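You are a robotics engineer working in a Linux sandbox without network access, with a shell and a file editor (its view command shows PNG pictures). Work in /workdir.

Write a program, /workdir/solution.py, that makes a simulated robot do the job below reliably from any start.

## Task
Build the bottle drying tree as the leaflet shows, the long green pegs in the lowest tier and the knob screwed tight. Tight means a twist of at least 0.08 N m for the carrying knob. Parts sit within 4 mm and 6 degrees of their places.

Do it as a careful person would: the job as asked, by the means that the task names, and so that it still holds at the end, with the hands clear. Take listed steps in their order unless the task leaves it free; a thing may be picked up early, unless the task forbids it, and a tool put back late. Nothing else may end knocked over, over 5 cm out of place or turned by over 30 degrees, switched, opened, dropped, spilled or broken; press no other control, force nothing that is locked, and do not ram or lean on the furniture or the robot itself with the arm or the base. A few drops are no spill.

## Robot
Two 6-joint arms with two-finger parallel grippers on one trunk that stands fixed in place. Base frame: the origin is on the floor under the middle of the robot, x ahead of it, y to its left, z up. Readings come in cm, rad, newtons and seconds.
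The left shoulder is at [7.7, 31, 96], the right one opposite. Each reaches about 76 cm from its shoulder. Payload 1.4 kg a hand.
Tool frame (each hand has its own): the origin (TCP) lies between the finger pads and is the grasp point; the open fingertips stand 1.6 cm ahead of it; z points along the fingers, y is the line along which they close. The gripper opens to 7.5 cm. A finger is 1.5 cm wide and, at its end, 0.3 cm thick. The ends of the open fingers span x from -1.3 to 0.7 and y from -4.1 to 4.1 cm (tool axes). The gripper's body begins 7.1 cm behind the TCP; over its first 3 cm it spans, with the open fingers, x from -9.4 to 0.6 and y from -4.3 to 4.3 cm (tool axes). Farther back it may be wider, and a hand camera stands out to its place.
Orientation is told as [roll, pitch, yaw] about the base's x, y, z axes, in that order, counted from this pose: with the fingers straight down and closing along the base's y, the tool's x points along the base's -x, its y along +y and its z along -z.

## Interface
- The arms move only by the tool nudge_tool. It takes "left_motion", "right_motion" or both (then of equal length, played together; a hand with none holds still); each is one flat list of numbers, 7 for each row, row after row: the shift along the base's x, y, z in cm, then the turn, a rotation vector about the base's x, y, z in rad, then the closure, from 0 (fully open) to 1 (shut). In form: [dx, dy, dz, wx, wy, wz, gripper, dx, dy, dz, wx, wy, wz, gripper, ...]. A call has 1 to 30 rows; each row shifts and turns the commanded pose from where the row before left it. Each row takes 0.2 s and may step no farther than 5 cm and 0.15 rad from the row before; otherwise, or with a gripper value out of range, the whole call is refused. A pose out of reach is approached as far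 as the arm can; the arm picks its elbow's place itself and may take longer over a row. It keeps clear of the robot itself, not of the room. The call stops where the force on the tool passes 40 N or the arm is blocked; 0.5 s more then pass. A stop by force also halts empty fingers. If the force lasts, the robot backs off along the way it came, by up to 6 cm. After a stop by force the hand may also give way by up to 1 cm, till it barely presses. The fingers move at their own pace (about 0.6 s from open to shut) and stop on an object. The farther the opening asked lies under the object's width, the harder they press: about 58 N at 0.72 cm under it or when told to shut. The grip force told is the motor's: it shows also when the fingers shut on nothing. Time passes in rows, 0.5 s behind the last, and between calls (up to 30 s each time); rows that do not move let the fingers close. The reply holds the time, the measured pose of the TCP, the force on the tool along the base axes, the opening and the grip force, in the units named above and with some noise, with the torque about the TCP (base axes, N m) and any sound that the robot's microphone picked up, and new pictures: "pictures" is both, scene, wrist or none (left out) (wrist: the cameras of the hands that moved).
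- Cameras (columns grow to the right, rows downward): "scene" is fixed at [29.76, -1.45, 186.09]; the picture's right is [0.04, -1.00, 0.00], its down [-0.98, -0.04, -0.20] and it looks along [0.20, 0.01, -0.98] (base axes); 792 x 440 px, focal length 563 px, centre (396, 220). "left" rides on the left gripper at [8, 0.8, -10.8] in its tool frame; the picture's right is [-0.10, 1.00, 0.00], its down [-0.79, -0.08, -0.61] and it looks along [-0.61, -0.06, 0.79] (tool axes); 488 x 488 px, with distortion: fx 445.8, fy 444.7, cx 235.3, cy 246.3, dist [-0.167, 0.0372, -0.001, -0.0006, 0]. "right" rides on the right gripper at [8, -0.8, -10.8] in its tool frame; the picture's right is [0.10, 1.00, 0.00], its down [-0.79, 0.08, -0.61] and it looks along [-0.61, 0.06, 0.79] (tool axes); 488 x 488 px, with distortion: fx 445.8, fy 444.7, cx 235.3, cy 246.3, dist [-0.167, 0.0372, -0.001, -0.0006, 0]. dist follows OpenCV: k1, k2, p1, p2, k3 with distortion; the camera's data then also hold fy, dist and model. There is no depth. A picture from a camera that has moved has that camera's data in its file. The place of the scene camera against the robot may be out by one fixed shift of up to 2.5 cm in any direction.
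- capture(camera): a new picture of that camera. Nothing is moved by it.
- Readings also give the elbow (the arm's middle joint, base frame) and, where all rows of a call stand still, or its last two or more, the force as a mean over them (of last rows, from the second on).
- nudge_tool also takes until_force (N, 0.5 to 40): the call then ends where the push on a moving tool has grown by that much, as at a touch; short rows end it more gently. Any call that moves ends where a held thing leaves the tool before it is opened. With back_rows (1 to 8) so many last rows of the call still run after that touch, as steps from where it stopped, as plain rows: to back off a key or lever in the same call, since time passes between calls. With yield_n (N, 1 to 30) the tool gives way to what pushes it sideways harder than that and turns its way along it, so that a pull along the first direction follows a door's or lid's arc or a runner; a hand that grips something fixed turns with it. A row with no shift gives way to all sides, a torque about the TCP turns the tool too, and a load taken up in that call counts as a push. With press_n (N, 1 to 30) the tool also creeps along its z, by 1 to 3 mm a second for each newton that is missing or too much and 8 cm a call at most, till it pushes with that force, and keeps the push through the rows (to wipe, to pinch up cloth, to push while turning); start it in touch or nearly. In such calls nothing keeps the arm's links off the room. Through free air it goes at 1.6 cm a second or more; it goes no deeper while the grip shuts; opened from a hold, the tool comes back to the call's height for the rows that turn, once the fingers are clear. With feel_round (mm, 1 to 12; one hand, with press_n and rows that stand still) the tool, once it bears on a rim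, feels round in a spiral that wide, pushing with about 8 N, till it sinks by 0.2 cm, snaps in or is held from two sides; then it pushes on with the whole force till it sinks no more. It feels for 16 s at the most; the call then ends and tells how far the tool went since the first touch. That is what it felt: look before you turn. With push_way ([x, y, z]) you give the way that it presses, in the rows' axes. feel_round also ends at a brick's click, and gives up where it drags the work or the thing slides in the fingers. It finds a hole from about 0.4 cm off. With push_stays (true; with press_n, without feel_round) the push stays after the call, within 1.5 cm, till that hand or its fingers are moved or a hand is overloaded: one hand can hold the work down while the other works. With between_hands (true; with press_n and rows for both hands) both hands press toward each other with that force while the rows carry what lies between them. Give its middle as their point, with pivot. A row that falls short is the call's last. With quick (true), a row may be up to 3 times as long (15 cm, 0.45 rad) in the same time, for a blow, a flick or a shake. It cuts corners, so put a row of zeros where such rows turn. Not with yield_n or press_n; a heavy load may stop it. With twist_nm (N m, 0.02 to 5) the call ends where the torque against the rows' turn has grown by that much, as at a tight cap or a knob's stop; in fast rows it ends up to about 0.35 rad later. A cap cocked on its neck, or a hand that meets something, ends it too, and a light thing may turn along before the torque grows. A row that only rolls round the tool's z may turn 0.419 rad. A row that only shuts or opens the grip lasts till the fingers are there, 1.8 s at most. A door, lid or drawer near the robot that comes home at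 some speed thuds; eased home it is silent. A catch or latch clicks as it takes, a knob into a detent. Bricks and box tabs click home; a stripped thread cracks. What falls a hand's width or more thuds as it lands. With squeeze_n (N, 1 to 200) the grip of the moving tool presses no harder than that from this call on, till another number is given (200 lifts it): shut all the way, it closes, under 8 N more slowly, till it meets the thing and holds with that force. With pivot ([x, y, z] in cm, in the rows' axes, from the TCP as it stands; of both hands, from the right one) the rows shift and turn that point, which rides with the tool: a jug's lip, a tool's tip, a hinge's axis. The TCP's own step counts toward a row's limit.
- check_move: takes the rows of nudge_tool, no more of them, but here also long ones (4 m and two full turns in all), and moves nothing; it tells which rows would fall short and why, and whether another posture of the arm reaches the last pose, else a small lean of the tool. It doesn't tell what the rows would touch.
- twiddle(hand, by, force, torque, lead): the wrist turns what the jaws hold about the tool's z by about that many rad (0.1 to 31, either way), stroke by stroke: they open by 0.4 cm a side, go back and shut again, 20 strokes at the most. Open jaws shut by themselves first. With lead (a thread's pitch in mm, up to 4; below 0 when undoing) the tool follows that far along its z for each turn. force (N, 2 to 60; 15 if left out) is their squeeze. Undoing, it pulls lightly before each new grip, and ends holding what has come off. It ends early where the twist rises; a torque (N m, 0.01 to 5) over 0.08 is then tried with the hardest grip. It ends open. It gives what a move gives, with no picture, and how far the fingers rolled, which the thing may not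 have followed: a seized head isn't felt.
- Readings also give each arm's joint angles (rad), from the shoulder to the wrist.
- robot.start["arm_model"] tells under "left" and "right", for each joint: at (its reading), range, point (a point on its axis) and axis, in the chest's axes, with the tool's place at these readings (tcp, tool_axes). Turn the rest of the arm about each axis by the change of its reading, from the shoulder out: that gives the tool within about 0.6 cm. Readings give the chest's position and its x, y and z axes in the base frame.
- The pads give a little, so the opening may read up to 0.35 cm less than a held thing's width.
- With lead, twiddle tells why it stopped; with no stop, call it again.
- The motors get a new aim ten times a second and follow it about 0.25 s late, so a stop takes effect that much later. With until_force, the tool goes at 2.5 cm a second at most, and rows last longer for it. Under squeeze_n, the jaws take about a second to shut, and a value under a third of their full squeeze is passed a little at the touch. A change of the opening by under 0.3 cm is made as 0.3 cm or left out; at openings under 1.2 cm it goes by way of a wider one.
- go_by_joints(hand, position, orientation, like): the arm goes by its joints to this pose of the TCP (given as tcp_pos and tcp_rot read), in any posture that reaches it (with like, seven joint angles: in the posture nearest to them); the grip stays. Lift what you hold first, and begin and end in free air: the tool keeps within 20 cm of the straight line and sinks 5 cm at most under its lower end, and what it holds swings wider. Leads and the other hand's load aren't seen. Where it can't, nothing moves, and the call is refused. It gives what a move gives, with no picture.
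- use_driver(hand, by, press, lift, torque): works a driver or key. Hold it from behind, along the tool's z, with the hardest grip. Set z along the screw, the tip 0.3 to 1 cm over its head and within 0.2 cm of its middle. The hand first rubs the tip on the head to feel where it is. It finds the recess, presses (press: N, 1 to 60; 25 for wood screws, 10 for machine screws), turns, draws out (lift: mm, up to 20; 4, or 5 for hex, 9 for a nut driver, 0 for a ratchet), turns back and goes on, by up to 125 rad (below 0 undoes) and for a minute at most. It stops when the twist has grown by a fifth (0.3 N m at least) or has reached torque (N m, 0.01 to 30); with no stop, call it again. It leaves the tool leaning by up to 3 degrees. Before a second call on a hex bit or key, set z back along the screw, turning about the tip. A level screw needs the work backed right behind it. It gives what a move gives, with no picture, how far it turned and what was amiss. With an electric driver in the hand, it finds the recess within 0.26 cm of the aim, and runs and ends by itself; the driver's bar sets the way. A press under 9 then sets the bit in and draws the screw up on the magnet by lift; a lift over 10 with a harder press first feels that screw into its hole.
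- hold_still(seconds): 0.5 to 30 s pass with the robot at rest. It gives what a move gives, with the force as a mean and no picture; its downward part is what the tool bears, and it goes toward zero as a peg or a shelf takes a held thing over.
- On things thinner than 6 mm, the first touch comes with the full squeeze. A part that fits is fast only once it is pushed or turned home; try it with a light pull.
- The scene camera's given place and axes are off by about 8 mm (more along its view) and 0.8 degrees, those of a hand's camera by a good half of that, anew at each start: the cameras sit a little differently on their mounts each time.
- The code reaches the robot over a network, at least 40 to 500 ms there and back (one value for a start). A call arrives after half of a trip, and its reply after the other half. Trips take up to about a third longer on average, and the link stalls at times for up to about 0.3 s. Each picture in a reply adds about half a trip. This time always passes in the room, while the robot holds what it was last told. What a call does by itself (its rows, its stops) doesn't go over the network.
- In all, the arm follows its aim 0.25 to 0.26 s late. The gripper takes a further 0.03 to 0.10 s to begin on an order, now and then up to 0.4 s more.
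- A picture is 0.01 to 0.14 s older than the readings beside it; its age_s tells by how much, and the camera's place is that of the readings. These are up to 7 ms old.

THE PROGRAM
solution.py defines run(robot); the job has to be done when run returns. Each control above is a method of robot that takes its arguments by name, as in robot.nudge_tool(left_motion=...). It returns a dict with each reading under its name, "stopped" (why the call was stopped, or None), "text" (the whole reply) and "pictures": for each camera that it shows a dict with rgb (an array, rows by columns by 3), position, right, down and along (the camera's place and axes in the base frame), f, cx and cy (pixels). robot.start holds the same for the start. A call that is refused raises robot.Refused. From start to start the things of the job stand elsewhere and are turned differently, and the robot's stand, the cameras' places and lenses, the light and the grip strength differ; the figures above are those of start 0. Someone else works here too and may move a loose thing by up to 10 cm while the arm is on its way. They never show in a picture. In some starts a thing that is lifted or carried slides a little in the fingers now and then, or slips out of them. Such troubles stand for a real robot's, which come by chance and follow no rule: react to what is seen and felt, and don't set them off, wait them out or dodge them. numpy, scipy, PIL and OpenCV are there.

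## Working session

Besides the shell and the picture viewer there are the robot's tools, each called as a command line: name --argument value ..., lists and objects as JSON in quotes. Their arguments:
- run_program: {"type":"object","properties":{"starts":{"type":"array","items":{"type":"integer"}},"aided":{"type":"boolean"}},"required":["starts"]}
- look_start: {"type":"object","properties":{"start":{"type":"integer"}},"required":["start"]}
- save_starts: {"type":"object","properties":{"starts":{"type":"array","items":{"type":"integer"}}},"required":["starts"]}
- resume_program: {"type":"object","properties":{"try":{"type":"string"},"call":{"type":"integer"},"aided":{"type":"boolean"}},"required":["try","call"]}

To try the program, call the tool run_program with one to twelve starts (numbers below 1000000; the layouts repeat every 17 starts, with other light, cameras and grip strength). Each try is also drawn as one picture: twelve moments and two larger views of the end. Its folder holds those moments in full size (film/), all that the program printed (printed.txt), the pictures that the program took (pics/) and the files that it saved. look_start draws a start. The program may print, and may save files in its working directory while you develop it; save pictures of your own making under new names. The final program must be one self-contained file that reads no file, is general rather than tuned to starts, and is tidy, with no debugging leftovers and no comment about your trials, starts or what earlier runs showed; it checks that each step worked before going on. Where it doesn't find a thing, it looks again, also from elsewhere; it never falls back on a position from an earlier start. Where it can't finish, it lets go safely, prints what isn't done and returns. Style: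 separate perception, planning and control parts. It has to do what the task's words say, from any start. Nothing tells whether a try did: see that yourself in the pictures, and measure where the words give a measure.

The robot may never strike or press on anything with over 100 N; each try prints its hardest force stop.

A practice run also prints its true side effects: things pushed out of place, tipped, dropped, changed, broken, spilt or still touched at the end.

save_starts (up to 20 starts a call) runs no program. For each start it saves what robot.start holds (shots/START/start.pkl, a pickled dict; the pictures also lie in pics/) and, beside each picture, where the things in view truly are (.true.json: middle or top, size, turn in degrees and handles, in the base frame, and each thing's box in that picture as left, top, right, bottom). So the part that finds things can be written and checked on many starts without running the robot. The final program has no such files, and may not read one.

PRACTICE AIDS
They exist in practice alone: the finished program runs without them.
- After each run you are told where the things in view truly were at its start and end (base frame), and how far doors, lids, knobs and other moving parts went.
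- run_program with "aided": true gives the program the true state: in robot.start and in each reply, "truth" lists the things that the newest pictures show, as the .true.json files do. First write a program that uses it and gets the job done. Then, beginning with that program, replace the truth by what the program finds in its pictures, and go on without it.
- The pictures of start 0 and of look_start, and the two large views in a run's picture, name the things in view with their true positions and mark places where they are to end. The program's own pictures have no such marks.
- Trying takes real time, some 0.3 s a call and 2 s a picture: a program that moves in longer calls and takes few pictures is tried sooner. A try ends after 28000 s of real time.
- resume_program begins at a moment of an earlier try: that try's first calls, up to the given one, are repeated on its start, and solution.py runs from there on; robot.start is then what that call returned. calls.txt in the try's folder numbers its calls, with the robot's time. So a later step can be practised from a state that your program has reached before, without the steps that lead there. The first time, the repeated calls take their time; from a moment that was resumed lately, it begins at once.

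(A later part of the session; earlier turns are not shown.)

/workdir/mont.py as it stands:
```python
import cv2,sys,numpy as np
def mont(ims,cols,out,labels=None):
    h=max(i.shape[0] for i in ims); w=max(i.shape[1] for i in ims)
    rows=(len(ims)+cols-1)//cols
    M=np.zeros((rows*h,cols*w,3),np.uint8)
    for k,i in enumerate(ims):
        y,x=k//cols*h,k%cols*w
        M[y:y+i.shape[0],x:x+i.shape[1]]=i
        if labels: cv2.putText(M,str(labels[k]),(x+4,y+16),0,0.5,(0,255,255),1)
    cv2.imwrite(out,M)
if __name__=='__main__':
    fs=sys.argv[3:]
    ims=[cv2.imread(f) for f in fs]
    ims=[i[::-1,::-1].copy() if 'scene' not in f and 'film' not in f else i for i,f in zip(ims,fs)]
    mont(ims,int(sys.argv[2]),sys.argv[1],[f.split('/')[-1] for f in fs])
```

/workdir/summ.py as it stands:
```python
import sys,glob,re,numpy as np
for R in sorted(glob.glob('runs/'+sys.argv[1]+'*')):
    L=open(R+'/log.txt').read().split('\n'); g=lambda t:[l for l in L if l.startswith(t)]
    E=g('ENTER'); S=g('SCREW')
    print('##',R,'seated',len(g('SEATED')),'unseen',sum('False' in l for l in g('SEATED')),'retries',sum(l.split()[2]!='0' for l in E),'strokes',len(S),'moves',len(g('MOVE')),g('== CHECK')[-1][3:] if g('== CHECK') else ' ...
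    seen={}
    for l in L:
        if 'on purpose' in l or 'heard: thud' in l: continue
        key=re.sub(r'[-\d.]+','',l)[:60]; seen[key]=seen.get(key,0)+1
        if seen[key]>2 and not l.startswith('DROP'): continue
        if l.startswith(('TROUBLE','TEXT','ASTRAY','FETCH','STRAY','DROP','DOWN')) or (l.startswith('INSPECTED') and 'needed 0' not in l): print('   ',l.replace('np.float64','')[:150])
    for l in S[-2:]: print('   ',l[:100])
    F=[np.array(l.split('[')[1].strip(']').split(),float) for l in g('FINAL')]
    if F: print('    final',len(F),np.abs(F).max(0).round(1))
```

run_program --starts '[207,208,209,210,211,212]' --aided true

```text
start 207: the program ran to its end; ended at 2960 s after 1011 calls; force stops 0; side effects: bt peg12 on the floor; picture: runs/028_start207/film.png
truly, at the start (base frame, cm): drip dish middle [65.1, 6.8, 76.7], turned 99.0 degrees; tree tier middle [67.2, 30.6, 78.7], turned -94.0 degrees; long bottle peg middle [49.2, -28.2, 81.3], turned -120.0 degrees; long bottle peg middle [51.4, -24.2, 81.3], turned -120.0 degrees; long bottle peg middle [48.4, 35.4, 81.3], turned -81.0 degrees; long bottle peg middle [49.1, 30.9, 81.3], turned -81.0 degrees; tree tier middle [59.4, 49.8, 78.7], turned -119.0 degrees; short bottle peg middle [45.0, -25.8, 79.5], turned -120.0 degrees; short bottle peg middle [47.3, -21.8, 79.5], turned -120.0 degrees; short bottle peg middle [49.5, -17.8, 79.5], turned -120.0 degrees; short bottle peg middle [53.7, -20.2, 79.5], turned -120.0 degrees; top tier middle [76.3, -16.6, 78.4], turned 105.0 degrees; short bottle peg middle [45.1, 25.6, 79.5], turned -81.0 degrees; short bottle peg middle [44.3, 30.1, 79.5], turned -81.0 degrees; short bottle peg middle [43.6, 34.7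, 79.5], turned -81.0 degrees; short bottle peg middle [49.8, 26.3, 79.5], turned -81.0 degrees
truly, at the end (base frame, cm): drip dish middle [50.8, 0.6, 76.7], turned 98.0 degrees; tree tier middle [50.8, 0.6, 89.7], turned 141.0 degrees; long bottle peg middle [43.8, -0.1, 84.1], turned -52.0 degrees; long bottle peg middle [51.6, -6.3, 84.1], turned -169.0 degrees; long bottle peg middle [50.0, 7.6, 84.1], turned -90.0 degrees; long bottle peg middle [57.7, 1.5, 84.1], turned -113.0 degrees; tree tier middle [50.8, 0.6, 82.2], turned 97.0 degrees; short bottle peg middle [13.9, -11.1, 5.2], turned 109.0 degrees; short bottle peg middle [47.1, -3.9, 90.3], turned -139.0 degrees; short bottle peg middle [12.4, -32.5, 0.6], turned -52.0 degrees; short bottle peg middle [55.3, -3.1, 90.3], turned 26.0 degrees; top tier middle [50.8, 0.6, 96.9], turned 95.0 degrees; short bottle peg middle [54.5, 5.2, 90.3], turned -118.0 degrees; short bottle peg middle [50.2, 6.4, 97.8], turned -23.0 degrees; short bottle peg middle [45.0, 0.0, 97.8], turned -164.0 degrees; short bottle peg middle [46.3, 4.4, 90.3], turned -118.0 degrees
Setback: dropped on purpose
Setback: dropped on purpose
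Setback: the green has missed its seat
Setback: the fingers shut to 0.0 cm on the green
Setback: dropped on purpose
Setback: dropped on purpose
Setback: dropped on purpose
Setback: dropped on purpose
Setback: no short white peg can be found and brought to the tree
Setback: no short white peg can be found and brought to the tree
Setback: no short white peg can be found and brought to the tree
Setback: no short white peg can be found and brought to the tree
Setback: no short white peg can be found and brought to the tree
Setback: no short white peg can be found and brought to the tree
Setback: no short white peg can be found and brought to the tree
Not done: 2 x short white peg not on the tree; 1 x knob not on the tree; the knob is not screwed tight

start 208: the program ran to its end; ended at 2726 s after 933 calls; force stops 0; side effects: bt knob on the floor; picture: runs/028_start208/film.png
truly, at the start (base frame, cm): drip dish middle [44.1, 0.5, 76.7], turned -174.0 degrees; tree tier middle [56.7, 24.9, 78.7], turned 0.0 degrees; long bottle peg middle [46.2, -27.8, 81.3], turned -89.0 degrees; long bottle peg middle [46.1, -23.2, 81.3], turned -89.0 degrees; long bottle peg middle [43.3, 31.6, 81.3], turned -73.0 degrees; long bottle peg middle [44.6, 27.3, 81.3], turned -73.0 degrees; tree tier middle [61.4, 47.1, 78.7], turned 108.0 degrees; short bottle peg middle [41.4, -27.9, 79.5], turned -89.0 degrees; short bottle peg middle [41.3, -23.3, 79.5], turned -89.0 degrees; short bottle peg middle [41.2, -18.7, 79.5], turned -89.0 degrees; short bottle peg middle [46.0, -18.6, 79.5], turned -89.0 degrees; top tier middle [59.9, -31.9, 78.4], turned -172.0 degrees; short bottle peg middle [41.4, 21.4, 79.5], turned -73.0 degrees; short bottle peg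 middle [40.0, 25.8, 79.5], turned -73.0 degrees; short bottle peg middle [38.7, 30.2, 79.5], turned -73.0 degrees; short bottle peg middle [46.0, 22.9, 79.5], turned -73.0 degrees
truly, at the end (base frame, cm): drip dish middle [50.3, -0.4, 76.7], turned 110.0 degrees; long bottle peg middle [43.6, -2.5, 84.1], turned 121.0 degrees; long bottle peg middle [56.9, 1.9, 84.1], turned -155.0 degrees; tree tier middle [50.3, -0.4, 82.2], turned 18.0 degrees; peg block middle [43.4, 26.4, 75.6], turned -71.0 degrees; peg block middle [43.3, -23.2, 75.6], turned -89.0 degrees
Setback: dropped on purpose
Setback: no long green peg can be found and brought to the tree
Setback: no long green peg can be found and brought to the tree
Setback: the fingers shut to 0.0 cm on the green
Setback: dropped on purpose
Setback: the fingers shut to 0.0 cm on the top tier
Setback: dropped on purpose
Setback: dropped on purpose
Setback: not found: knob
Setback: not found: knob
Setback: not found: knob
Setback: not found: knob
Setback: not found: knob
Setback: not found: knob
Not done: 1 x knob not on the tree; the knob is not screwed tight

start 209: the program ran to its end; ended at 2227 s after 793 calls; force stops 0; side effects: bt peg21 on the floor; picture: runs/028_start209/film.png
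truly, at the start (base frame, cm): drip dish middle [57.1, -7.0, 76.7], turned 88.0 degrees; tree tier middle [68.9, 13.5, 78.7], turned -102.0 degrees; long bottle peg middle [55.9, -33.7, 81.3], turned -65.0 degrees; long bottle peg middle [54.0, -29.5, 81.3], turned -65.0 degrees; long bottle peg middle [52.4, 20.6, 81.3], turned -91.0 degrees; long bottle peg middle [52.3, 16.0, 81.3], turned -91.0 degrees; tree tier middle [67.1, 33.4, 78.7], turned 27.0 degrees; short bottle peg middle [51.6, -35.7, 79.5], turned -65.0 degrees; short bottle peg middle [49.6, -31.6, 79.5], turned -65.0 degrees; short bottle peg middle [47.7, -27.4, 79.5], turned -65.0 degrees; short bottle peg middle [52.0, -25.4, 79.5], turned -65.0 degrees; top tier middle [70.2, -33.5, 78.4], turned -98.0 degrees; short bottle peg middle [47.4, 11.5, 79.5], turned -91.0 degrees; short bottle peg middle [47.5, 16.1, 79.5], turned -91.0 degrees; short bottle peg middle [47.6, 20.7, 79.5], turned -91.0 degrees; short bottle peg middle [52.2, 11.4, 79.5], turned -91.0 degrees
truly, at the end (base frame, cm): drip dish middle [53.3, -5.3, 76.7], turned -147.0 degrees; tree tier middle [53.3, -5.3, 89.7], turned 169.0 degrees; long bottle peg middle [57.2, -11.1, 84.1], turned 162.0 degrees; long bottle peg middle [59.2, -1.5, 84.1], turned 56.0 degrees; long bottle peg middle [49.5, 0.6, 84.1], turned -153.0 degrees; long bottle peg middle [47.4, -9.1, 84.1], turned -102.0 degrees; tree tier middle [53.3, -5.3, 82.2], turned -57.0 degrees; short bottle peg middle [48.5, -8.6, 97.8], turned -42.0 degrees; short bottle peg middle [52.2, -11.0, 90.3], turned 18.0 degrees; short bottle peg middle [56.7, -10.1, 97.8], turned -44.0 degrees; short bottle peg middle [59.1, -6.3, 90.3], turned -4.0 degrees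; top tier middle [53.3, -5.3, 96.9], turned -55.0 degrees; short bottle peg middle [54.4, 0.4, 90.3], turned -24.0 degrees; short bottle peg middle [26.1, 26.1, 0.6], turned 169.0 degrees; short bottle peg middle [50.0, -0.5, 97.8], turned -124.0 degrees; short bottle peg middle [47.6, -4.2, 90.3], turned -91.0 degrees
Setback: dropped on purpose
Setback: dropped on purpose
Setback: dropped on purpose
Setback: dropped on purpose
Setback: dropped on purpose
Setback: dropped on purpose
Setback: dropped on purpose
Setback: the top tier is not seen where it was
Setback: dropped on purpose
Setback: no short white peg can be found and brought to the tree
Setback: no short white peg can be found and brought to the tree
Setback: the fingers shut to 0.0 cm on the white
Setback: no short white peg can be found and brought to the tree
Setback: no short white peg can be found and brought to the tree
Setback: no short white peg can be found and brought to the tree
Setback: no short white peg can be found and brought to the tree
Not done: 1 x short white peg not on the tree; 1 x knob not on the tree; the knob is not screwed tight

start 210: the program ran to its end; ended at 2927 s after 921 calls; force stops 0; side effects: none; picture: runs/028_start210/film.png
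truly, at the start (base frame, cm): drip dish middle [52.1, -2.1, 76.7], turned 176.0 degrees; tree tier middle [74.7, 5.2, 78.7], turned -108.0 degrees; long bottle peg middle [51.4, -30.8, 81.3], turned -72.0 degrees; long bottle peg middle [50.0, -26.4, 81.3], turned -72.0 degrees; long bottle peg middle [48.3, 31.5, 81.3], turned -59.0 degrees; long bottle peg middle [50.7, 27.6, 81.3], turned -59.0 degrees; tree tier middle [72.6, 34.5, 78.7], turned 60.0 degrees; short bottle peg middle [46.8, -32.3, 79.5], turned -72.0 degrees; short bottle peg middle [45.4, -27.9, 79.5], turned -72.0 degrees; short bottle peg middle [44.0, -23.5, 79.5], turned -72.0 degrees; short bottle peg middle [48.6, -22.1, 79.5], turned -72.0 degrees; top tier middle [72.9, -27.6, 78.4], turned -104.0 degrees; short bottle peg middle [49.0, 21.1, 79.5], turned -59.0 degrees; short bottle peg middle [46.6, 25.1, 79.5], turned -59.0 degrees; short bottle peg middle [44.2, 29.0, 79.5], turned -59.0 degrees; short bottle peg middle [53.1, 23.6, 79.5], turned -59.0 degrees
truly, at the end (base frame, cm): drip dish middle [50.6, -0.1, 76.7], turned 64.0 degrees; tree tier middle [50.5, -0.1, 89.7], turned -162.0 degrees; long bottle peg middle [44.3, 3.2, 84.1], turned -139.0 degrees; long bottle peg middle [47.3, -6.3, 84.1], turned -124.0 degrees; long bottle peg middle [53.7, 6.2, 84.1], turned 121.0 degrees; long bottle peg middle [56.8, -3.4, 84.1], turned -139.0 degrees; tree tier middle [50.6, -0.1, 82.2], turned -117.0 degrees; short bottle peg middle [52.3, -5.7, 90.3], turned -14.0 degrees; short bottle peg middle [47.1, -27.8, 81.9], turned -68.0 degrees; short bottle peg middle [47.8, -5.3, 97.8], turned -45.0 degrees; short bottle peg middle [45.0, -1.9, 90.3], turned -139.0 degrees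; top tier middle [50.6, -0.1, 96.9], turned -28.0 degrees; short bottle peg middle [83.0, -3.7, 74.6], turned -38.0 degrees; short bottle peg middle [56.1, 1.7, 90.3], turned -68.0 degrees; short bottle peg middle [45.4, 2.6, 97.8], turned -102.0 degrees; short bottle peg middle [48.7, 5.4, 90.3], turned -173.0 degrees
Setback: dropped on purpose
Setback: dropped on purpose
Setback: dropped on purpose
Setback: no short white peg can be found and brought to the tree
Setback: no short white peg can be found and brought to the tree
Setback: no short white peg can be found and brought to the tree
Setback: no short white peg can be found and brought to the tree
Setback: no short white peg can be found and brought to the tree
Setback: no short white peg can be found and brought to the tree
Setback: no short white peg can be found and brought to the tree
Not done: 2 x short white peg not on the tree; 1 x knob not on the tree; the knob is not screwed tight

start 211: the program ran to its end; ended at 3860 s after 1398 calls; force stops 0; side effects: none; picture: runs/028_start211/film.png
truly, at the start (base frame, cm): drip dish middle [55.9, -3.8, 76.7], turned -83.0 degrees; tree tier middle [58.2, 24.9, 78.7], turned 93.0 degrees; long bottle peg middle [46.3, -33.7, 81.3], turned -105.0 degrees; long bottle peg middle [47.5, -29.3, 81.3], turned -105.0 degrees; long bottle peg middle [47.4, 28.5, 81.3], turned -104.0 degrees; long bottle peg middle [46.3, 24.0, 81.3], turned -104.0 degrees; tree tier middle [68.2, 39.4, 78.7], turned 101.0 degrees; short bottle peg middle [41.7, -32.5, 79.5], turned -105.0 degrees; short bottle peg middle [42.8, -28.1, 79.5], turned -105.0 degrees; short bottle peg middle [44.0, -23.6, 79.5], turned -105.0 degrees; short bottle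 peg middle [48.7, -24.8, 79.5], turned -105.0 degrees; top tier middle [82.1, -36.4, 78.4], turned 63.0 degrees; short bottle peg middle [40.6, 20.7, 79.5], turned -104.0 degrees; short bottle peg middle [41.7, 25.2, 79.5], turned -104.0 degrees; short bottle peg middle [42.8, 29.6, 79.5], turned -104.0 degrees; short bottle peg middle [45.2, 19.6, 79.5], turned -104.0 degrees
truly, at the end (base frame, cm): drip dish middle [50.5, -0.3, 76.7], turned -161.0 degrees; tree tier middle [50.5, -0.3, 89.7], turned -30.0 degrees; long bottle peg middle [48.4, 6.4, 84.1], turned 43.0 degrees; long bottle peg middle [57.2, 1.7, 84.1], turned 35.0 degrees; long bottle peg middle [43.8, -2.3, 84.1], turned 6.0 degrees; long bottle peg middle [52.6, -7.0, 84.1], turned 84.0 degrees; tree tier middle [50.5, -0.3, 82.2], turned 17.0 degrees; short bottle peg middle [44.8, -1.7, 97.8], turned 166.0 degrees; short bottle peg middle [45.7, -28.0, 82.0], turned 124.0 degrees; short bottle peg middle [49.1, 5.3, 97.8], turned 169.0 degrees; short bottle peg middle [45.4, 2.5, 90.3], turned -152.0 degrees; top tier middle [50.5, -0.3, 96.9], turned 14.0 degrees; short bottle peg middle [56.2, 1.1, 97.8], turned 149.0 degrees; short bottle peg middle [55.6, -3.2, 90.3], turned -170.0 degrees; short bottle peg middle [53.4, 4.7, 90.3], turned 108.0 degrees; short bottle peg middle [47.7, -5.4, 90.3], turned 118.0 degrees
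Setback: dropped on purpose
Setback: dropped on purpose
Setback: dropped on purpose
Setback: dropped on purpose
Setback: dropped on purpose
Setback: dropped on purpose
Setback: dropped on purpose
Setback: dropped on purpose
Setback: no short white peg can be found and brought to the tree
Setback: no short white peg can be found and brought to the tree
Setback: no short white peg can be found and brought to the tree
Setback: no short white peg can be found and brought to the tree
Setback: the fingers shut to 0.0 cm on the white
Setback: no short white peg can be found and brought to the tree
Not done: 1 x short white peg not on the tree; 1 x knob not on the tree; the knob is not screwed tight

start 212: the program ran to its end; ended at 3342 s after 1113 calls; force stops 0; side effects: none; picture: runs/028_start212/film.png
truly, at the start (base frame, cm): drip dish middle [64.5, -4.4, 76.7], turned -175.0 degrees; tree tier middle [59.7, 17.2, 78.7], turned -89.0 degrees; long bottle peg middle [48.9, -35.2, 81.3], turned -101.0 degrees; long bottle peg middle [49.7, -30.7, 81.3], turned -101.0 degrees; long bottle peg middle [49.7, 24.9, 81.3], turned -90.0 degrees; long bottle peg middle [49.6, 20.3, 81.3], turned -90.0 degrees; tree tier middle [73.7, 31.8, 78.7], turned -5.0 degrees; short bottle peg middle [44.1, -34.3, 79.5], turned -101.0 degrees; short bottle peg middle [45.0, -29.8, 79.5], turned -101.0 degrees; short bottle peg middle [45.9, -25.3, 79.5], turned -101.0 degrees; short bottle peg middle [50.6, -26.2, 79.5], turned -101.0 degrees; top tier middle [67.8, -27.2, 78.4], turned -28.0 degrees; short bottle peg middle [44.8, 15.7, 79.5], turned -90.0 degrees; short bottle peg middle [44.8, 20.3, 79.5], turned -90.0 degrees; short bottle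 peg middle [44.9, 24.9, 79.5], turned -90.0 degrees; short bottle peg middle [49.6, 15.7, 79.5], turned -90.0 degrees
truly, at the end (base frame, cm): drip dish middle [49.1, 0.0, 76.7], turned -122.0 degrees; tree tier middle [49.1, 0.0, 89.7], turned -170.0 degrees; long bottle peg middle [45.3, -5.9, 84.1], turned 33.0 degrees; long bottle peg middle [53.1, 5.8, 84.1], turned 125.0 degrees; long bottle peg middle [55.0, -3.9, 84.1], turned -136.0 degrees; tree tier middle [49.1, 0.0, 82.2], turned 57.0 degrees; short bottle peg middle [45.7, -4.8, 97.8], turned -133.0 degrees; short bottle peg middle [44.4, 3.4, 97.8], turned 126.0 degrees; short bottle peg middle [50.2, -5.8, 90.3], turned -157.0 degrees; short bottle peg middle [43.4, -1.1, 90.3], turned -104.0 degrees; top tier middle [49.1, 0.0, 96.9], turned -126.0 degrees; short bottle peg middle [54.9, 1.0, 90.3], turned -121.0 degrees; short bottle peg middle [52.6, 4.7, 97.8], turned 176.0 degrees; short bottle peg middle [53.9, -3.5, 97.8], turned 126.0 degrees; short bottle peg middle [48.1, 5.7, 90.3], turned -160.0 degrees; carrying knob middle [49.1, 0.0, 101.7], turned 75.0 degrees
Setback: dropped on purpose
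Setback: dropped on purpose
Setback: dropped on purpose
Setback: dropped on purpose
Setback: dropped on purpose
Setback: no long green peg can be found and brought to the tree
Setback: no long green peg can be found and brought to the tree
Setback: no long green peg can be found and brought to the tree
Setback: no long green peg can be found and brought to the tree
Setback: no long green peg can be found and brought to the tree
Setback: no long green peg can be found and brought to the tree
Setback: no long green peg can be found and brought to the tree
Not done: 1 x long green peg not on the tree
```

```bash
cd /workdir && python3 summ.py 028_start21 | cut -c1-170
```

```text
## runs/028_start210 seated 13 unseen 0 retries 1 strokes 0 moves 2 CHECKPOINT 921 trouble t=2926.7 cpu=480
    DROP 73 tier16 row 9 at [64.73 16.33 92.67]
    STRAY 81 [('tier16', 'table')] ((2.97), 'tier16', 'left', 88, 1.9)
    DOWN tier16 [56.36 36.17  4.99] 116.00000000000001
    STRAY 98 [('tier16', 'table')] ((1.78), 'tier16', 'left', 80, 1.9)
    DOWN tier16 [56.36 36.17  4.99] 116.00000000000001
    DROP 394 white13 row 8 at [51.81 11.43 92.06]
    INSPECTED 426 white13 needed 2 misses 3 [56.63 33.1  75.68] [0.1  0.99 0.08]
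    DROP 571 white4 row 1 at [ 49.7  -27.48  87.66]
    FETCH None
    TROUBLE 631 no short white peg can be found and brought to the tree
    INSPECTED 650 white4 needed 2 misses 3 [67.43  4.   77.8 ] [0.99 0.13 0.09]
    FETCH None
    TROUBLE 670 no short white peg can be found and brought to the tree
    INSPECTED 715 white4 needed 2 misses 3 [68.83  5.84 75.73] [0.89 0.43 0.13]
    INSPECTED 757 white4 needed 2 misses 3 [ 48.42 -30.27  78.34] [-0.51  0.86 -0.03]
    INSPECTED 776 white4 needed 2 misses 3 [ 70.   -32.09  75.2 ] [-0.32  0.95  0.  ]
    INSPECTED 793 white4 needed 2 misses 3 [45.94 29.55 80.74] [-0.52  0.85  0.  ]
    INSPECTED 802 white13 needed 2 misses 3 [36.21 64.16 75.99] [ 0.24  0.83 -0.5 ]
    INSPECTED 830 white4 needed 2 misses 0 [37.42 -4.99 73.8 ] [ 0.01  1.   -0.01]
    INSPECTED 848 white4 needed 2 misses 3 [43.06 26.69 77.56] [-0.51  0.86 -0.  ]
    INSPECTED 882 white4 needed 2 misses 3 [ 58.11 -19.03  75.59] [-0.24  0.96 -0.13]
    INSPECTED 900 white4 needed 2 misses 3 [ 45.4  -10.54  77.66] [-0.93  0.36  0.04]
    final 13 [0.5 0.5 1.2 2.  1.9 0.6]
## runs/028_start211 seated 15 unseen 0 retries 3 strokes 0 moves 2 CHECKPOINT 1398 trouble t=3860.1 cpu=354
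    DROP 114 green6 row 8 at [50.85 12.54 91.03]
    STRAY 128 [('green6', 'dish')] ((10.01), 'green6', 'right', 60, 1.2)
    DROP 183 green4 row 7 at [52.27 18.02 96.32]
    STRAY 191 [('green4', 'dish')] ((3.74), 'green4', 'left', 70, 1.2)
    DROP 226 green11 row 7 at [ 54.34 -21.62  97.08]
    STRAY 234 [('green11', 'table')] ((5.46), 'green11', 'right', 120, 1.2)
    DROP 271 green9 row 6 at [ 53.72 -25.49  96.01]
    STRAY 279 [('green9', 'table')] ((7.58), 'green9', 'right', 50, 1.2)
    STRAY 313 [('knob18', 'table')] ((6.58), 'knob18', 'right', 125, 4.34)
    DOWN knob18 [ 54.17 -39.52   2.17] 90.0
    STRAY 330 [('knob18', 'table')] ((4.5), 'knob18', 'right', 100, 4.34)
    DOWN knob18 [ 54.17 -39.52   2.17] 90.0
    DOWN knob18 [ 54.3  -40.15   2.17] 90.0
    DOWN knob18 [ 54.3  -40.15   2.17] 90.0
    DROP 799 white2 row 3 at [44.06 17.73 85.43]
    STRAY 809 [('white2', 'table')] ((6.56), 'white2', 'right', 70, 1.2)
    FETCH ('top_tier15', 'right', (1.760823376056293), 1.9)
    DOWN top_tier15 [ 60.73 -29.52  -0.  ] 3.7215130446689415e-06
    DROP 977 white3 row 1 at [41.73 21.29 85.65]
    INSPECTED 997 white3 needed 2 misses 0 [77.8  -0.53 74.72] [-0.03  1.    0.05]
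    INSPECTED 1006 white3 needed 2 misses 3 [ 70.26 -36.56  75.33] [-0.4   0.91 -0.05]
    DROP 1093 white12 row 4 at [ 45.98 -22.78  86.73]
    STRAY 1104 [('white12', 'table')] ((2.52), 'white12', 'right', 20, 1.2)
    DROP 1141 white12 row 6 at [ 47.44 -25.16  88.47]
    INSPECTED 1153 white12 needed 2 misses 3 [59.46  1.68 75.85] [-1.    0.09  0.02]
    INSPECTED 1165 white12 needed 1 misses 1 [ 77.74 -15.24  74.96] [-0.05  1.    0.03]
    STRAY 1173 [('white12', 'table')] None
    FETCH None
    TROUBLE 1173 no short white peg can be found and brought to the tree
    STRAY 1177 [('white12', 'table')] None
    FETCH None
    TROUBLE 1177 no short white peg can be found and brought to the tree
    INSPECTED 1189 white12 needed 1 misses 3 [ 46.07 -28.08  79.4 ] [-0.11  0.11  0.99]
    INSPECTED 1210 white12 needed 1 misses 0 [ 79.18 -14.37  73.87] [-0.13  0.99  0.09]
    INSPECTED 1250 white12 needed 2 misses 1 [79.75 -8.69 73.28] [ 0.34  0.9  -0.28]
    INSPECTED 1262 white12 needed 1 misses 0 [77.64 -3.8  74.8 ] [-0.03  1.    0.02]
    INSPECTED 1271 white12 needed 2 misses 0 [79.32 14.22 73.28] [-0.12  0.99  0.08]
    INSPECTED 1320 white12 needed 1 misses 0 [78.8  17.35 73.92] [-0.    1.   -0.01]
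    STRAY 1329 [('white12', 'table')] ((7.82), 'white12', 'left', 90, 1.2)
    TROUBLE 1335 the fingers shut to 0.0 cm on the white
    INSPECTED 1346 white12 needed 2 misses 3 [62.73  9.04 75.42] [ 0.89  0.45 -0.08]
    INSPECTED 1392 white12 needed 2 misses 0 [ 79.8  -11.64  73.35] [-0.02  1.    0.01]
    final 14 [0.4 0.4 0.9 1.8 1.6 3.5]
## runs/028_start212 seated 16 unseen 0 retries 0 strokes 30 moves 6 CHECKPOINT 1113 trouble t=3342.0 cpu=429
    DROP 69 tier17 row 7 at [66.06 24.9  87.23]
    DROP 129 green11 row 5 at [ 51.39 -29.07  93.61]
    STRAY 139 [('green11', 'table')] ((6.59), 'green11', 'right', 80, 1.2)
    DROP 222 green4 row 7 at [54.03 16.82 92.48]
    STRAY 232 [('green4', 'table')] ((7.43), 'green4', 'left', 90, 1.2)
    DROP 267 green6 row 2 at [49.28 20.24 92.16]
    STRAY 279 [('green6', 'table')] ((5.09), 'green6', 'left', 120, 1.2)
    DROP 316 tier15 row 4 at [56.13 13.26 90.31]
    STRAY 326 [('tier15', 'table')] ((1.11), 'tier15', 'left', 40, 3.8)
    INSPECTED 869 green11 needed 1 misses 3 [42.73  3.96 84.08] [-0.53  0.36  0.77]
    FETCH None
    TROUBLE 905 no long green peg can be found and brought to the tree
    FETCH None
    TROUBLE 940 no long green peg can be found and brought to the tree
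    SCREW 0.62 twist 0.25 followed 6.1 1 0
    SCREW 0.59 twist 0.26 followed 43.4 2 0
    final 15 [0.4 0.5 0.9 1.4 1.8 1.6]
```

View /workdir/runs/028_start212/film.png

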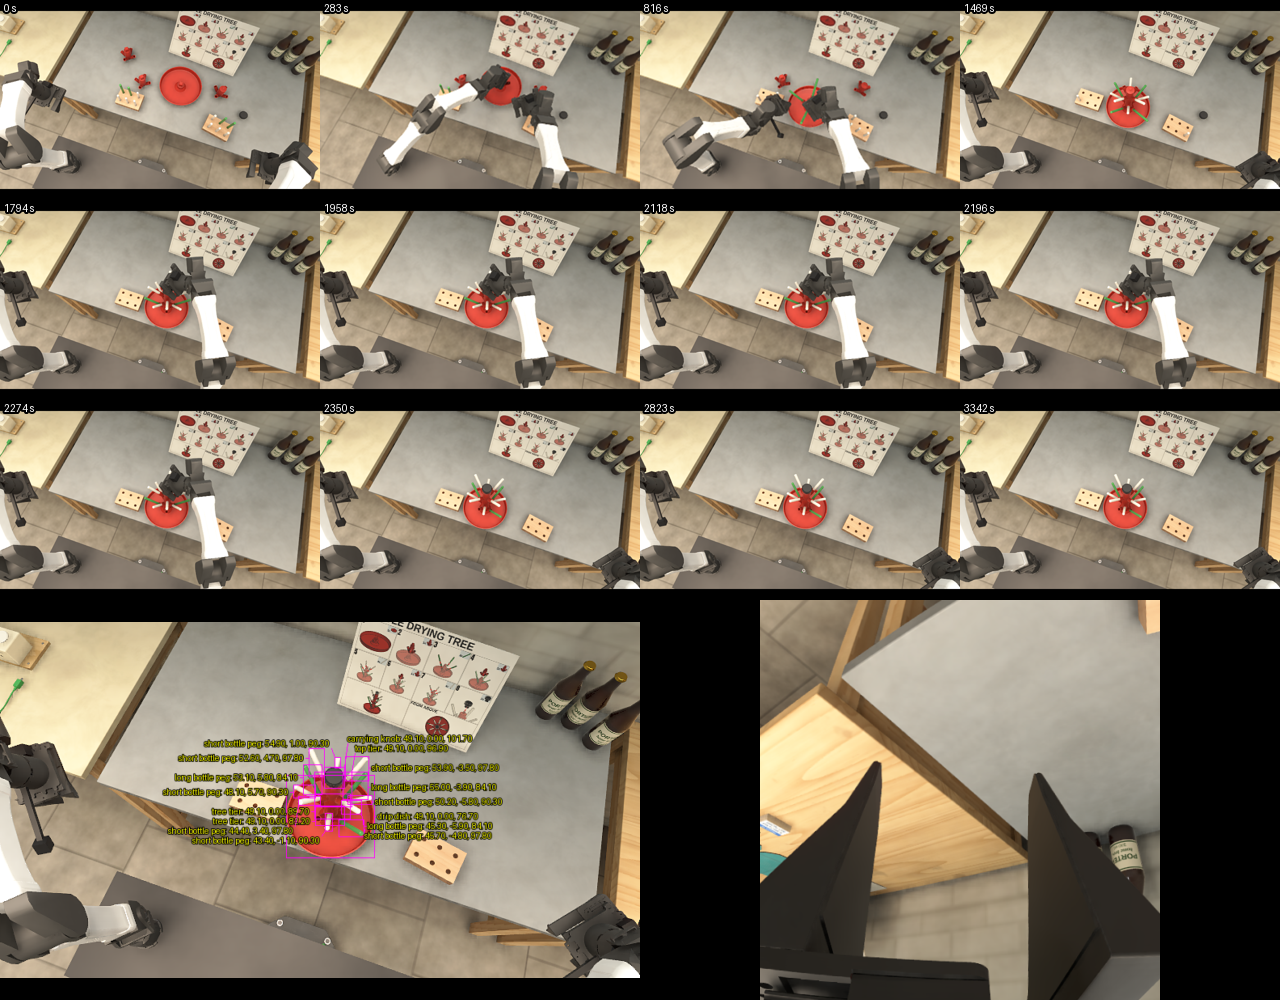

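```bash
cd /workdir && grep -n "green11" runs/028_start212/log.txt | sed -n '1,200p' | cut -c1-170 | awk 'NR>8' | tail -32; cat ov.py | head -30
```

```text
974:   c726 green11      BAD sh0.81 q0.25 t0.00 s0.1 mm[ 0.2  0.  -0. ] deg[-0.  -0.  -0.1]
984:   c732 green11      BAD sh0.81 q0.34 t0.00 s0.6 mm[ 0.5  0.  -0.1] deg[ 0.  -0.1 -0.1]
994:   c738 green11      BAD sh0.81 q0.29 t0.00 s0.7 mm[ 0.5  0.  -0. ] deg[ 0.  -0.3 -0.2]
1004:   c744 green11      BAD sh0.81 q0.37 t0.00 s2.0 mm[ 0.7  0.1 -0.1] deg[ 0.  -0.5 -0.4]
1014:   c750 green11      BAD sh0.81 q0.26 t0.00 s0.2 mm[ 0.3  0.  -0. ] deg[ 0.  -0.1 -0.1]
1024:   c756 green11      BAD sh0.81 q0.30 t0.00 s1.8 mm[ 0.7 -0.  -0. ] deg[-0.  -0.4 -0.3]
1034:   c762 green11      BAD sh0.81 q0.31 t0.00 s0.3 mm[ 0.3  0.1 -0.1] deg[ 0.1 -0.2 -0.1]
1044:   c768 green11      BAD sh0.81 q0.38 t0.00 s1.2 mm[ 0.5  0.1 -0.1] deg[ 0.  -0.4 -0.3]
1054:   c774 green11      BAD sh0.81 q0.35 t0.00 s1.6 mm[ 0.5  0.1 -0.1] deg[ 0.1 -0.5 -0.3]
1064:   c780 green11      BAD sh0.81 q0.28 t0.00 s0.9 mm[ 0.4  0.  -0. ] deg[ 0.  -0.4 -0.2]
1074:   c786 green11      BAD sh0.81 q0.44 t0.00 s2.4 mm[ 0.7  0.1 -0.1] deg[ 0.  -0.6 -0.4]
1084:   c792 green11      BAD sh0.81 q0.33 t0.00 s0.7 mm[ 0.3 -0.   0.1] deg[-0.1 -0.4 -0.2]
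1094:   c798 green11      BAD sh0.81 q0.29 t0.00 s0.1 mm[ 0.3  0.  -0. ] deg[ 0.  -0.1 -0.1]
1104:   c804 green11      BAD sh0.81 q0.47 t0.00 s2.0 mm[ 0.8  0.  -0. ] deg[-0.  -0.5 -0.4]
1114:   c810 green11      BAD sh0.81 q0.28 t0.00 s0.4 mm[ 0.4 -0.  -0. ] deg[-0.  -0.1 -0.1]
1124:   c816 green11      BAD sh0.81 q0.37 t0.00 s2.0 mm[ 0.8  0.1 -0.1] deg[ 0.  -0.5 -0.4]
1134:   c822 green11      BAD sh0.81 q0.25 t0.00 s0.2 mm[ 0.3 -0.   0. ] deg[-0.  -0.  -0.1]
1144:   c828 green11      BAD sh0.81 q0.36 t0.00 s0.8 mm[ 0.4 -0.   0. ] deg[-0.1 -0.4 -0.2]
1154:   c834 green11      BAD sh0.81 q0.28 t0.00 s1.5 mm[ 0.6  0.1 -0.1] deg[ 0.1 -0.4 -0.3]
1164:   c840 green11      BAD sh0.81 q0.18 t0.00 s0.3 mm[ 0.3  0.  -0. ] deg[ 0.  -0.2 -0.1]
1174:   c846 green11      BAD sh0.81 q0.25 t0.00 s0.2 mm[ 0.2  0.1 -0.1] deg[ 0.1 -0.  -0.1]
1184:   c852 green11      BAD sh0.81 q0.34 t0.00 s0.1 mm[-0.1 -0.1 -0. ] deg[0.  0.1 0. ]
1198:   c858 green11      BAD sh0.80 q0.93 t0.00 s30.2 mm[ 1.8 -0.2  0.5] deg[-4.  -2.  -0.5]
1212:   c861 green11      BAD sh0.53 q0.11 t0.00 s1.2 mm[-0.3  0.3  0.3] deg[ 0.4 -0.1  0.5]
1226:   c864 green11      BAD sh0.79 q0.26 t0.00 s3.4 mm[ 0.1 -0.6  0.4] deg[-0.7 -1.1 -1. ]
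1231:   view green11 None
1237:   c866 green11      BAD sh0.79 q0.10 t0.00 s0.0 mm[-0.1 -0.1  0.1] deg[0.  0.1 0.1]
1243:   view green11 None
1249:   c869 green11      BAD sh0.77 q0.37 t0.00 s8.3 mm[-0.5  1.3 -0.5] deg[ 1.2 -0.4 -2. ]
1254:   view green11 None
1255:INSPECTED 869 green11 needed 1 misses 3 [42.73  3.96 84.08] [-0.53  0.36  0.77]
1256:LOSE 869 green11 [46.18  1.64 79.08]
import sys,pickle,cv2,numpy as np
from mont import mont
def one(run,c,k=1,only=None,marks=True):
    im=cv2.imread(f'{run}/ov/{c:03d}.jpg'); M=pickle.load(open(f'{run}/ov/{c:03d}.pkl','rb')); hand=im.shape[0]==im.shape[1]
    im=(255*(im/255.)**0.75).astype(np.uint8); im=cv2.resize(im,None,fx=k,fy=k,interpolation=cv2.INTER_CUBIC); U=[]
    for n,ok,uv in M:
        if only and any(o in n for o in only): U.append(uv)
        for p in uv if marks else (): cv2.circle(im,tuple((((p+0.5)*k-0.5)*16).astype(int)),10 if k<2 else 14,(0,255,0) if ok else (255,128,0),-1,cv2.LINE_AA,4)
    if U:
        U=np.vstack(U); a=np.maximum((U.min(0)-15)*k,0).astype(int); b=((U.max(0)+15)*k).astype(int); im=im[a[1]:b[1],a[0]:b[0]]
    return im[::-1,::-1].copy() if hand else im
if __name__=='__main__':
    import glob
    run=glob.glob('runs/'+sys.argv[1]+'*')[0]; k=float(sys.argv[2]); only=[a for a in sys.argv[3:] if not a.isdigit() and a!='-']; cs=[int(a) for a in sys.argv[3:] if a.isdigit()]
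    ims=[one(run,c,k,only,'-' not in sys.argv) for c in cs]; mont(ims,max(1,min(len(ims),1650//max(i.shape[1] for i in ims))),'v/a.png',cs)
```

```bash
cd /workdir && grep -n "green11" runs/028_start212/log.txt | cut -c1-150 | head -52 | tail -40; python3 - <<'E'
import json
last=None
for l in open('/workdir/runs/028_start212/truth.txt'):
    c,t=l.split(' ',1); T=json.loads(t); T=T['things'] if isinstance(T,dict) else T
    g=[[round(x,1) for x in t_.get('centre',t_.get('middle'))] for t_ in T if 'long' in t_['name']]
    if int(c)<720: print(c,g)
E
```

```text
236:INSPECTED 138 green11 needed 0 misses 0 [ 62.86 -22.55  74.35] [-0.11  0.99  0.01]
237:STRAY 139 [('green11', 'table')] (np.float64(6.59), 'green11', 'right', 80, 1.2)
238:   c142 green11      ok  sh0.78 q1.00 t1.00 s2.4 mm[-0.7  0.2  0. ] deg[ 1.3 -7.9 -4.1]
239:REACH green11 [-0.45 -5.27 -0.82]
242:   c150 green11      ok  sh0.86 q0.86 t1.00 s2.2 mm[-0.1 -2.7  3.6] deg[-1.3  0.3 -0.5]
243:   c150 green11      ok  sh0.41 q0.90 t0.96 s1.3 mm[-1.  -0.5  0.6] deg[-0.1 -0.1  0.1]
248:   c153 green11      ok  sh0.89 q0.81 t0.91 s2.8 mm[-1.4 -0.1  0.6] deg[-0.1 -0.2 -0.2]
250:ENTER green11 0 [-1.14 -2.14 -3.58]
253:   c157 green11      ok  sh0.84 q0.89 t0.94 s1.7 mm[-2.9  2.5  0.6] deg[-1.3 -1.8 -2.6]
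257:   c159 green11      ok  sh0.85 q0.89 t0.95 s3.0 mm[-4.6  2.9  1.7] deg[-2.1 -2.3 -3.5]
261:   c163 green11      ok  sh0.80 q0.50 t0.76 s26.9 mm[ 0.1 -0.5  0.2] deg[-3.8 -2.2 -4.2]
264:   c164 green11      ok  sh0.73 q0.95 t1.00 s25.9 mm[-1.6  3.1  2.7] deg[-0.7  1.9 -2.8]
265:SEATED green11 True tier [-0.29 -0.54  3.54  2.9   6.06 -0.14]
894:   c678 green11      BAD sh0.81 q0.27 t0.00 s0.5 mm[ 0.4  0.  -0.1] deg[ 0.  -0.2 -0.2]
904:   c684 green11      BAD sh0.81 q0.48 t0.00 s1.5 mm[ 0.6  0.1 -0.1] deg[ 0.1 -0.5 -0.3]
914:   c690 green11      BAD sh0.81 q0.27 t0.00 s0.6 mm[ 0.4  0.1 -0.1] deg[ 0.  -0.2 -0.2]
924:   c696 green11      BAD sh0.81 q0.26 t0.00 s0.7 mm[ 0.5  0.  -0. ] deg[-0.  -0.3 -0.2]
934:   c702 green11      BAD sh0.81 q0.39 t0.00 s1.9 mm[ 0.7  0.1 -0.1] deg[ 0.1 -0.5 -0.4]
944:   c708 green11      BAD sh0.81 q0.31 t0.00 s0.1 mm[ 0.3  0.  -0. ] deg[ 0.  -0.1 -0.1]
954:   c714 green11      BAD sh0.81 q0.28 t0.00 s0.2 mm[ 0.2  0.1 -0.1] deg[ 0.1 -0.  -0.1]
964:   c720 green11      BAD sh0.81 q0.30 t0.00 s0.2 mm[ 0.3 -0.   0. ] deg[-0.  -0.1 -0.1]
974:   c726 green11      BAD sh0.81 q0.25 t0.00 s0.1 mm[ 0.2  0.  -0. ] deg[-0.  -0.  -0.1]
984:   c732 green11      BAD sh0.81 q0.34 t0.00 s0.6 mm[ 0.5  0.  -0.1] deg[ 0.  -0.1 -0.1]
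994:   c738 green11      BAD sh0.81 q0.29 t0.00 s0.7 mm[ 0.5  0.  -0. ] deg[ 0.  -0.3 -0.2]
1004:   c744 green11      BAD sh0.81 q0.37 t0.00 s2.0 mm[ 0.7  0.1 -0.1] deg[ 0.  -0.5 -0.4]
1014:   c750 green11      BAD sh0.81 q0.26 t0.00 s0.2 mm[ 0.3  0.  -0. ] deg[ 0.  -0.1 -0.1]
1024:   c756 green11      BAD sh0.81 q0.30 t0.00 s1.8 mm[ 0.7 -0.  -0. ] deg[-0.  -0.4 -0.3]
1034:   c762 green11      BAD sh0.81 q0.31 t0.00 s0.3 mm[ 0.3  0.1 -0.1] deg[ 0.1 -0.2 -0.1]
1044:   c768 green11      BAD sh0.81 q0.38 t0.00 s1.2 mm[ 0.5  0.1 -0.1] deg[ 0.  -0.4 -0.3]
1054:   c774 green11      BAD sh0.81 q0.35 t0.00 s1.6 mm[ 0.5  0.1 -0.1] deg[ 0.1 -0.5 -0.3]
1064:   c780 green11      BAD sh0.81 q0.28 t0.00 s0.9 mm[ 0.4  0.  -0. ] deg[ 0.  -0.4 -0.2]
1074:   c786 green11      BAD sh0.81 q0.44 t0.00 s2.4 mm[ 0.7  0.1 -0.1] deg[ 0.  -0.6 -0.4]
1084:   c792 green11      BAD sh0.81 q0.33 t0.00 s0.7 mm[ 0.3 -0.   0.1] deg[-0.1 -0.4 -0.2]
1094:   c798 green11      BAD sh0.81 q0.29 t0.00 s0.1 mm[ 0.3  0.  -0. ] deg[ 0.  -0.1 -0.1]
1104:   c804 green11      BAD sh0.81 q0.47 t0.00 s2.0 mm[ 0.8  0.  -0. ] deg[-0.  -0.5 -0.4]
1114:   c810 green11      BAD sh0.81 q0.28 t0.00 s0.4 mm[ 0.4 -0.  -0. ] deg[-0.  -0.1 -0.1]
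1124:   c816 green11      BAD sh0.81 q0.37 t0.00 s2.0 mm[ 0.8  0.1 -0.1] deg[ 0.  -0.5 -0.4]
1134:   c822 green11      BAD sh0.81 q0.25 t0.00 s0.2 mm[ 0.3 -0.   0. ] deg[-0.  -0.  -0.1]
1144:   c828 green11      BAD sh0.81 q0.36 t0.00 s0.8 mm[ 0.4 -0.   0. ] deg[-0.1 -0.4 -0.2]
1154:   c834 green11      BAD sh0.81 q0.28 t0.00 s1.5 mm[ 0.6  0.1 -0.1] deg[ 0.1 -0.4 -0.3]
3 [[48.9, -35.2, 81.3], [49.7, -30.7, 81.3], [49.7, 24.9, 81.3], [49.6, 20.3, 81.3]]
72 [[48.9, -35.2, 81.3], [49.7, -30.7, 81.3], [49.7, 24.9, 81.3], [49.6, 20.3, 81.3]]
108 [[48.9, -35.2, 81.3], [49.7, -30.7, 81.3], [49.7, 24.9, 81.3], [49.6, 20.3, 81.3]]
120 [[48.9, -35.2, 81.3], [49.7, -30.7, 81.3], [49.7, 24.9, 81.3], [49.6, 20.3, 81.3]]
132 [[48.8, -35.2, 81.3], [63.7, -22.6, 74.6], [49.7, 24.9, 81.3], [49.6, 20.3, 81.3]]
168 [[48.8, -35.2, 81.3], [51.6, 5.8, 84.9], [49.7, 24.9, 81.3], [49.6, 20.3, 81.3]]
200 [[44.7, -3.1, 84.1], [51.6, 5.9, 84.9], [49.7, 24.9, 81.3], [49.6, 20.3, 81.3]]
213 [[50.8, -9.1, 84.1], [41.9, -2.1, 84.8], [49.7, 24.9, 81.3], [49.6, 20.3, 81.3]]
225 [[50.8, -9.1, 84.1], [41.9, -2.1, 84.8], [49.6, 25.0, 81.3], [58.4, 26.3, 74.6]]
258 [[50.6, -9.1, 84.1], [41.9, -1.8, 84.8], [49.6, 25.0, 81.3], [57.7, -2.2, 84.1]]
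270 [[50.6, -9.1, 84.1], [41.9, -1.8, 84.8], [50.0, 29.9, 76.8], [57.7, -2.2, 84.1]]
307 [[50.6, -9.2, 84.1], [41.9, -1.8, 84.8], [50.9, 4.9, 84.1], [57.7, -2.2, 84.1]]
319 [[50.6, -9.2, 84.1], [41.9, -1.8, 84.8], [50.9, 4.9, 84.1], [57.7, -2.2, 84.1]]
352 [[50.6, -9.1, 84.1], [41.9, -1.8, 84.8], [50.9, 4.9, 84.1], [57.7, -2.2, 84.1]]
378 [[50.6, -9.1, 84.1], [41.9, -1.8, 84.8], [50.9, 4.9, 84.1], [57.7, -2.2, 84.1]]
404 [[50.6, -9.1, 84.1], [41.9, -1.9, 84.8], [50.8, 4.9, 84.1], [57.7, -2.2, 84.1]]
418 [[47.1, -7.7, 84.1], [42.4, 2.7, 84.8], [53.4, 4.8, 84.1], [56.5, -4.5, 84.1]]
444 [[47.1, -7.7, 84.1], [42.4, 2.7, 84.8], [53.4, 4.8, 84.1], [56.5, -4.5, 84.1]]
457 [[56.1, -5.0, 84.1], [45.2, -8.9, 84.7], [44.2, 2.4, 84.1], [53.7, 4.6, 84.1]]
483 [[56.1, -5.1, 84.1], [45.2, -8.9, 84.7], [44.2, 2.4, 84.1], [53.8, 4.6, 84.1]]
509 [[56.1, -5.1, 84.1], [45.2, -9.0, 84.7], [44.2, 2.4, 84.1], [53.8, 4.6, 84.1]]
535 [[56.1, -5.1, 84.1], [45.2, -9.0, 84.7], [44.2, 2.4, 84.1], [53.8, 4.6, 84.1]]
561 [[56.1, -5.1, 84.1], [45.1, -9.0, 84.6], [44.2, 2.4, 84.1], [53.8, 4.6, 84.1]]
574 [[57.0, -0.6, 84.1], [51.1, -10.6, 84.6], [43.1, -2.4, 84.1], [49.0, 5.4, 84.1]]
600 [[57.0, -0.6, 84.1], [51.0, -10.6, 84.6], [43.1, -2.4, 84.1], [49.1, 5.4, 84.1]]
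613 [[51.6, -7.4, 84.1], [40.5, -3.0, 84.3], [47.7, 6.1, 84.1], [56.3, 1.3, 84.1]]
639 [[51.6, -7.4, 84.1], [40.4, -3.1, 84.2], [47.7, 6.1, 84.1], [56.3, 1.3, 84.1]]
666 [[51.6, -7.4, 84.1], [47.7, 6.1, 84.1], [56.3, 1.3, 84.1]]
677 [[51.6, -7.4, 84.1], [47.7, 6.1, 84.1]]
683 [[51.6, -7.4, 84.1], [47.7, 6.1, 84.1]]
689 [[51.6, -7.4, 84.1], [47.7, 6.1, 84.1]]
695 [[51.6, -7.4, 84.1], [47.7, 6.1, 84.1]]
701 [[51.6, -7.4, 84.1], [47.7, 6.1, 84.1]]
707 [[51.6, -7.4, 84.1], [47.7, 6.1, 84.1]]
713 [[51.6, -7.4, 84.1], [47.7, 6.1, 84.1]]
719 [[51.6, -7.4, 84.1], [47.7, 6.1, 84.1]]
```

```bash
cd /workdir && sed -n '238,268p' runs/028_start212/log.txt | cut -c1-150; python3 ov.py 028_start212 3 green11 153 157 159 163 164
```

```text
   c142 green11      ok  sh0.78 q1.00 t1.00 s2.4 mm[-0.7  0.2  0. ] deg[ 1.3 -7.9 -4.1]
REACH green11 [-0.45 -5.27 -0.82]
   c149 dish0        ok  sh0.66 q0.71 t1.00 s0.4 mm[-0.7  0.7  0.3] deg[-0.1 -0.1  0. ]
   c149 tier17       ok  sh0.76 q0.83 t0.95 s0.7 mm[-0.   0.3  0.4] deg[-0.   0.1  0. ]
   c150 green11      ok  sh0.86 q0.86 t1.00 s2.2 mm[-0.1 -2.7  3.6] deg[-1.3  0.3 -0.5]
   c150 green11      ok  sh0.41 q0.90 t0.96 s1.3 mm[-1.  -0.5  0.6] deg[-0.1 -0.1  0.1]
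seen [ 1.15 -0.47 24.72]
rehearsed [ 1.47 -0.26 -2.49]
   c153 dish0        ok  sh0.66 q0.72 t1.00 s0.2 mm[-0.  -0.  -0.2] deg[ 0. -0.  0.]
   c153 tier17       ok  sh0.49 q0.80 t1.00 s0.7 mm[0.1 0.2 0.2] deg[0.  0.1 0.1]
   c153 green11      ok  sh0.89 q0.81 t0.91 s2.8 mm[-1.4 -0.1  0.6] deg[-0.1 -0.2 -0.2]
rehearsed [ 0.73  1.06 -4.61]
ENTER green11 0 [-1.14 -2.14 -3.58]
   c157 dish0        ok  sh0.66 q0.74 t1.00 s0.1 mm[ 0.1 -0.1 -0.5] deg[ 0.  0. -0.]
   c157 tier17       ok  sh0.52 q0.78 t0.94 s2.1 mm[-0.1  0.   0.5] deg[-0.2 -1.6  0.1]
   c157 green11      ok  sh0.84 q0.89 t0.94 s1.7 mm[-2.9  2.5  0.6] deg[-1.3 -1.8 -2.6]
BOTTOM [-1.35 -2.56 20.18] 2.5848439631177644 True
   c159 dish0        ok  sh0.65 q0.76 t1.00 s0.3 mm[1.  0.1 0.6] deg[ 0.  0. -0.]
   c159 tier17       ok  sh0.51 q0.78 t0.94 s0.4 mm[-0.   0.1  0.5] deg[-0.  -0.2 -0. ]
   c159 green11      ok  sh0.85 q0.89 t0.95 s3.0 mm[-4.6  2.9  1.7] deg[-2.1 -2.3 -3.5]
BOTTOM [-1.92 -2.23 20.95] 2.8729515345003156 True
   c163 dish0        ok  sh0.66 q0.73 t1.00 s0.0 mm[ 0.1  0.  -0.2] deg[ 0.  0. -0.]
   c163 tier17       ok  sh0.86 q0.78 t1.00 s0.5 mm[-0.1 -0.1  0.5] deg[-0.  -0.3 -0. ]
   c163 green11      ok  sh0.80 q0.50 t0.76 s26.9 mm[ 0.1 -0.5  0.2] deg[-3.8 -2.2 -4.2]
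   c164 dish0        BAD sh0.11 q0.96 t1.00 s0.3 mm[ 0.3  0.1 -0.6] deg[0. 0. 0.]
   c164 tier17       ok  sh0.42 q0.66 t1.00 s1.1 mm[-0.4 -0.3 -0.4] deg[-0.1 -0.1  0.1]
   c164 green11      ok  sh0.73 q0.95 t1.00 s25.9 mm[-1.6  3.1  2.7] deg[-0.7  1.9 -2.8]
SEATED green11 True tier [-0.29 -0.54  3.54  2.9   6.06 -0.14]
== CHECKPOINT 167 step t=469.5 cpu=32
   c168 dish0        ok  sh0.71 q0.83 t0.99 s0.5 mm[-0.   0.3 -0.3] deg[ 0.1 -0.   0. ]
   c168 rack1        ok  sh0.92 q0.93 t0.86 s0.3 mm[ 0.  -0.1 -0.3] deg[ 0. -0.  0.]
```

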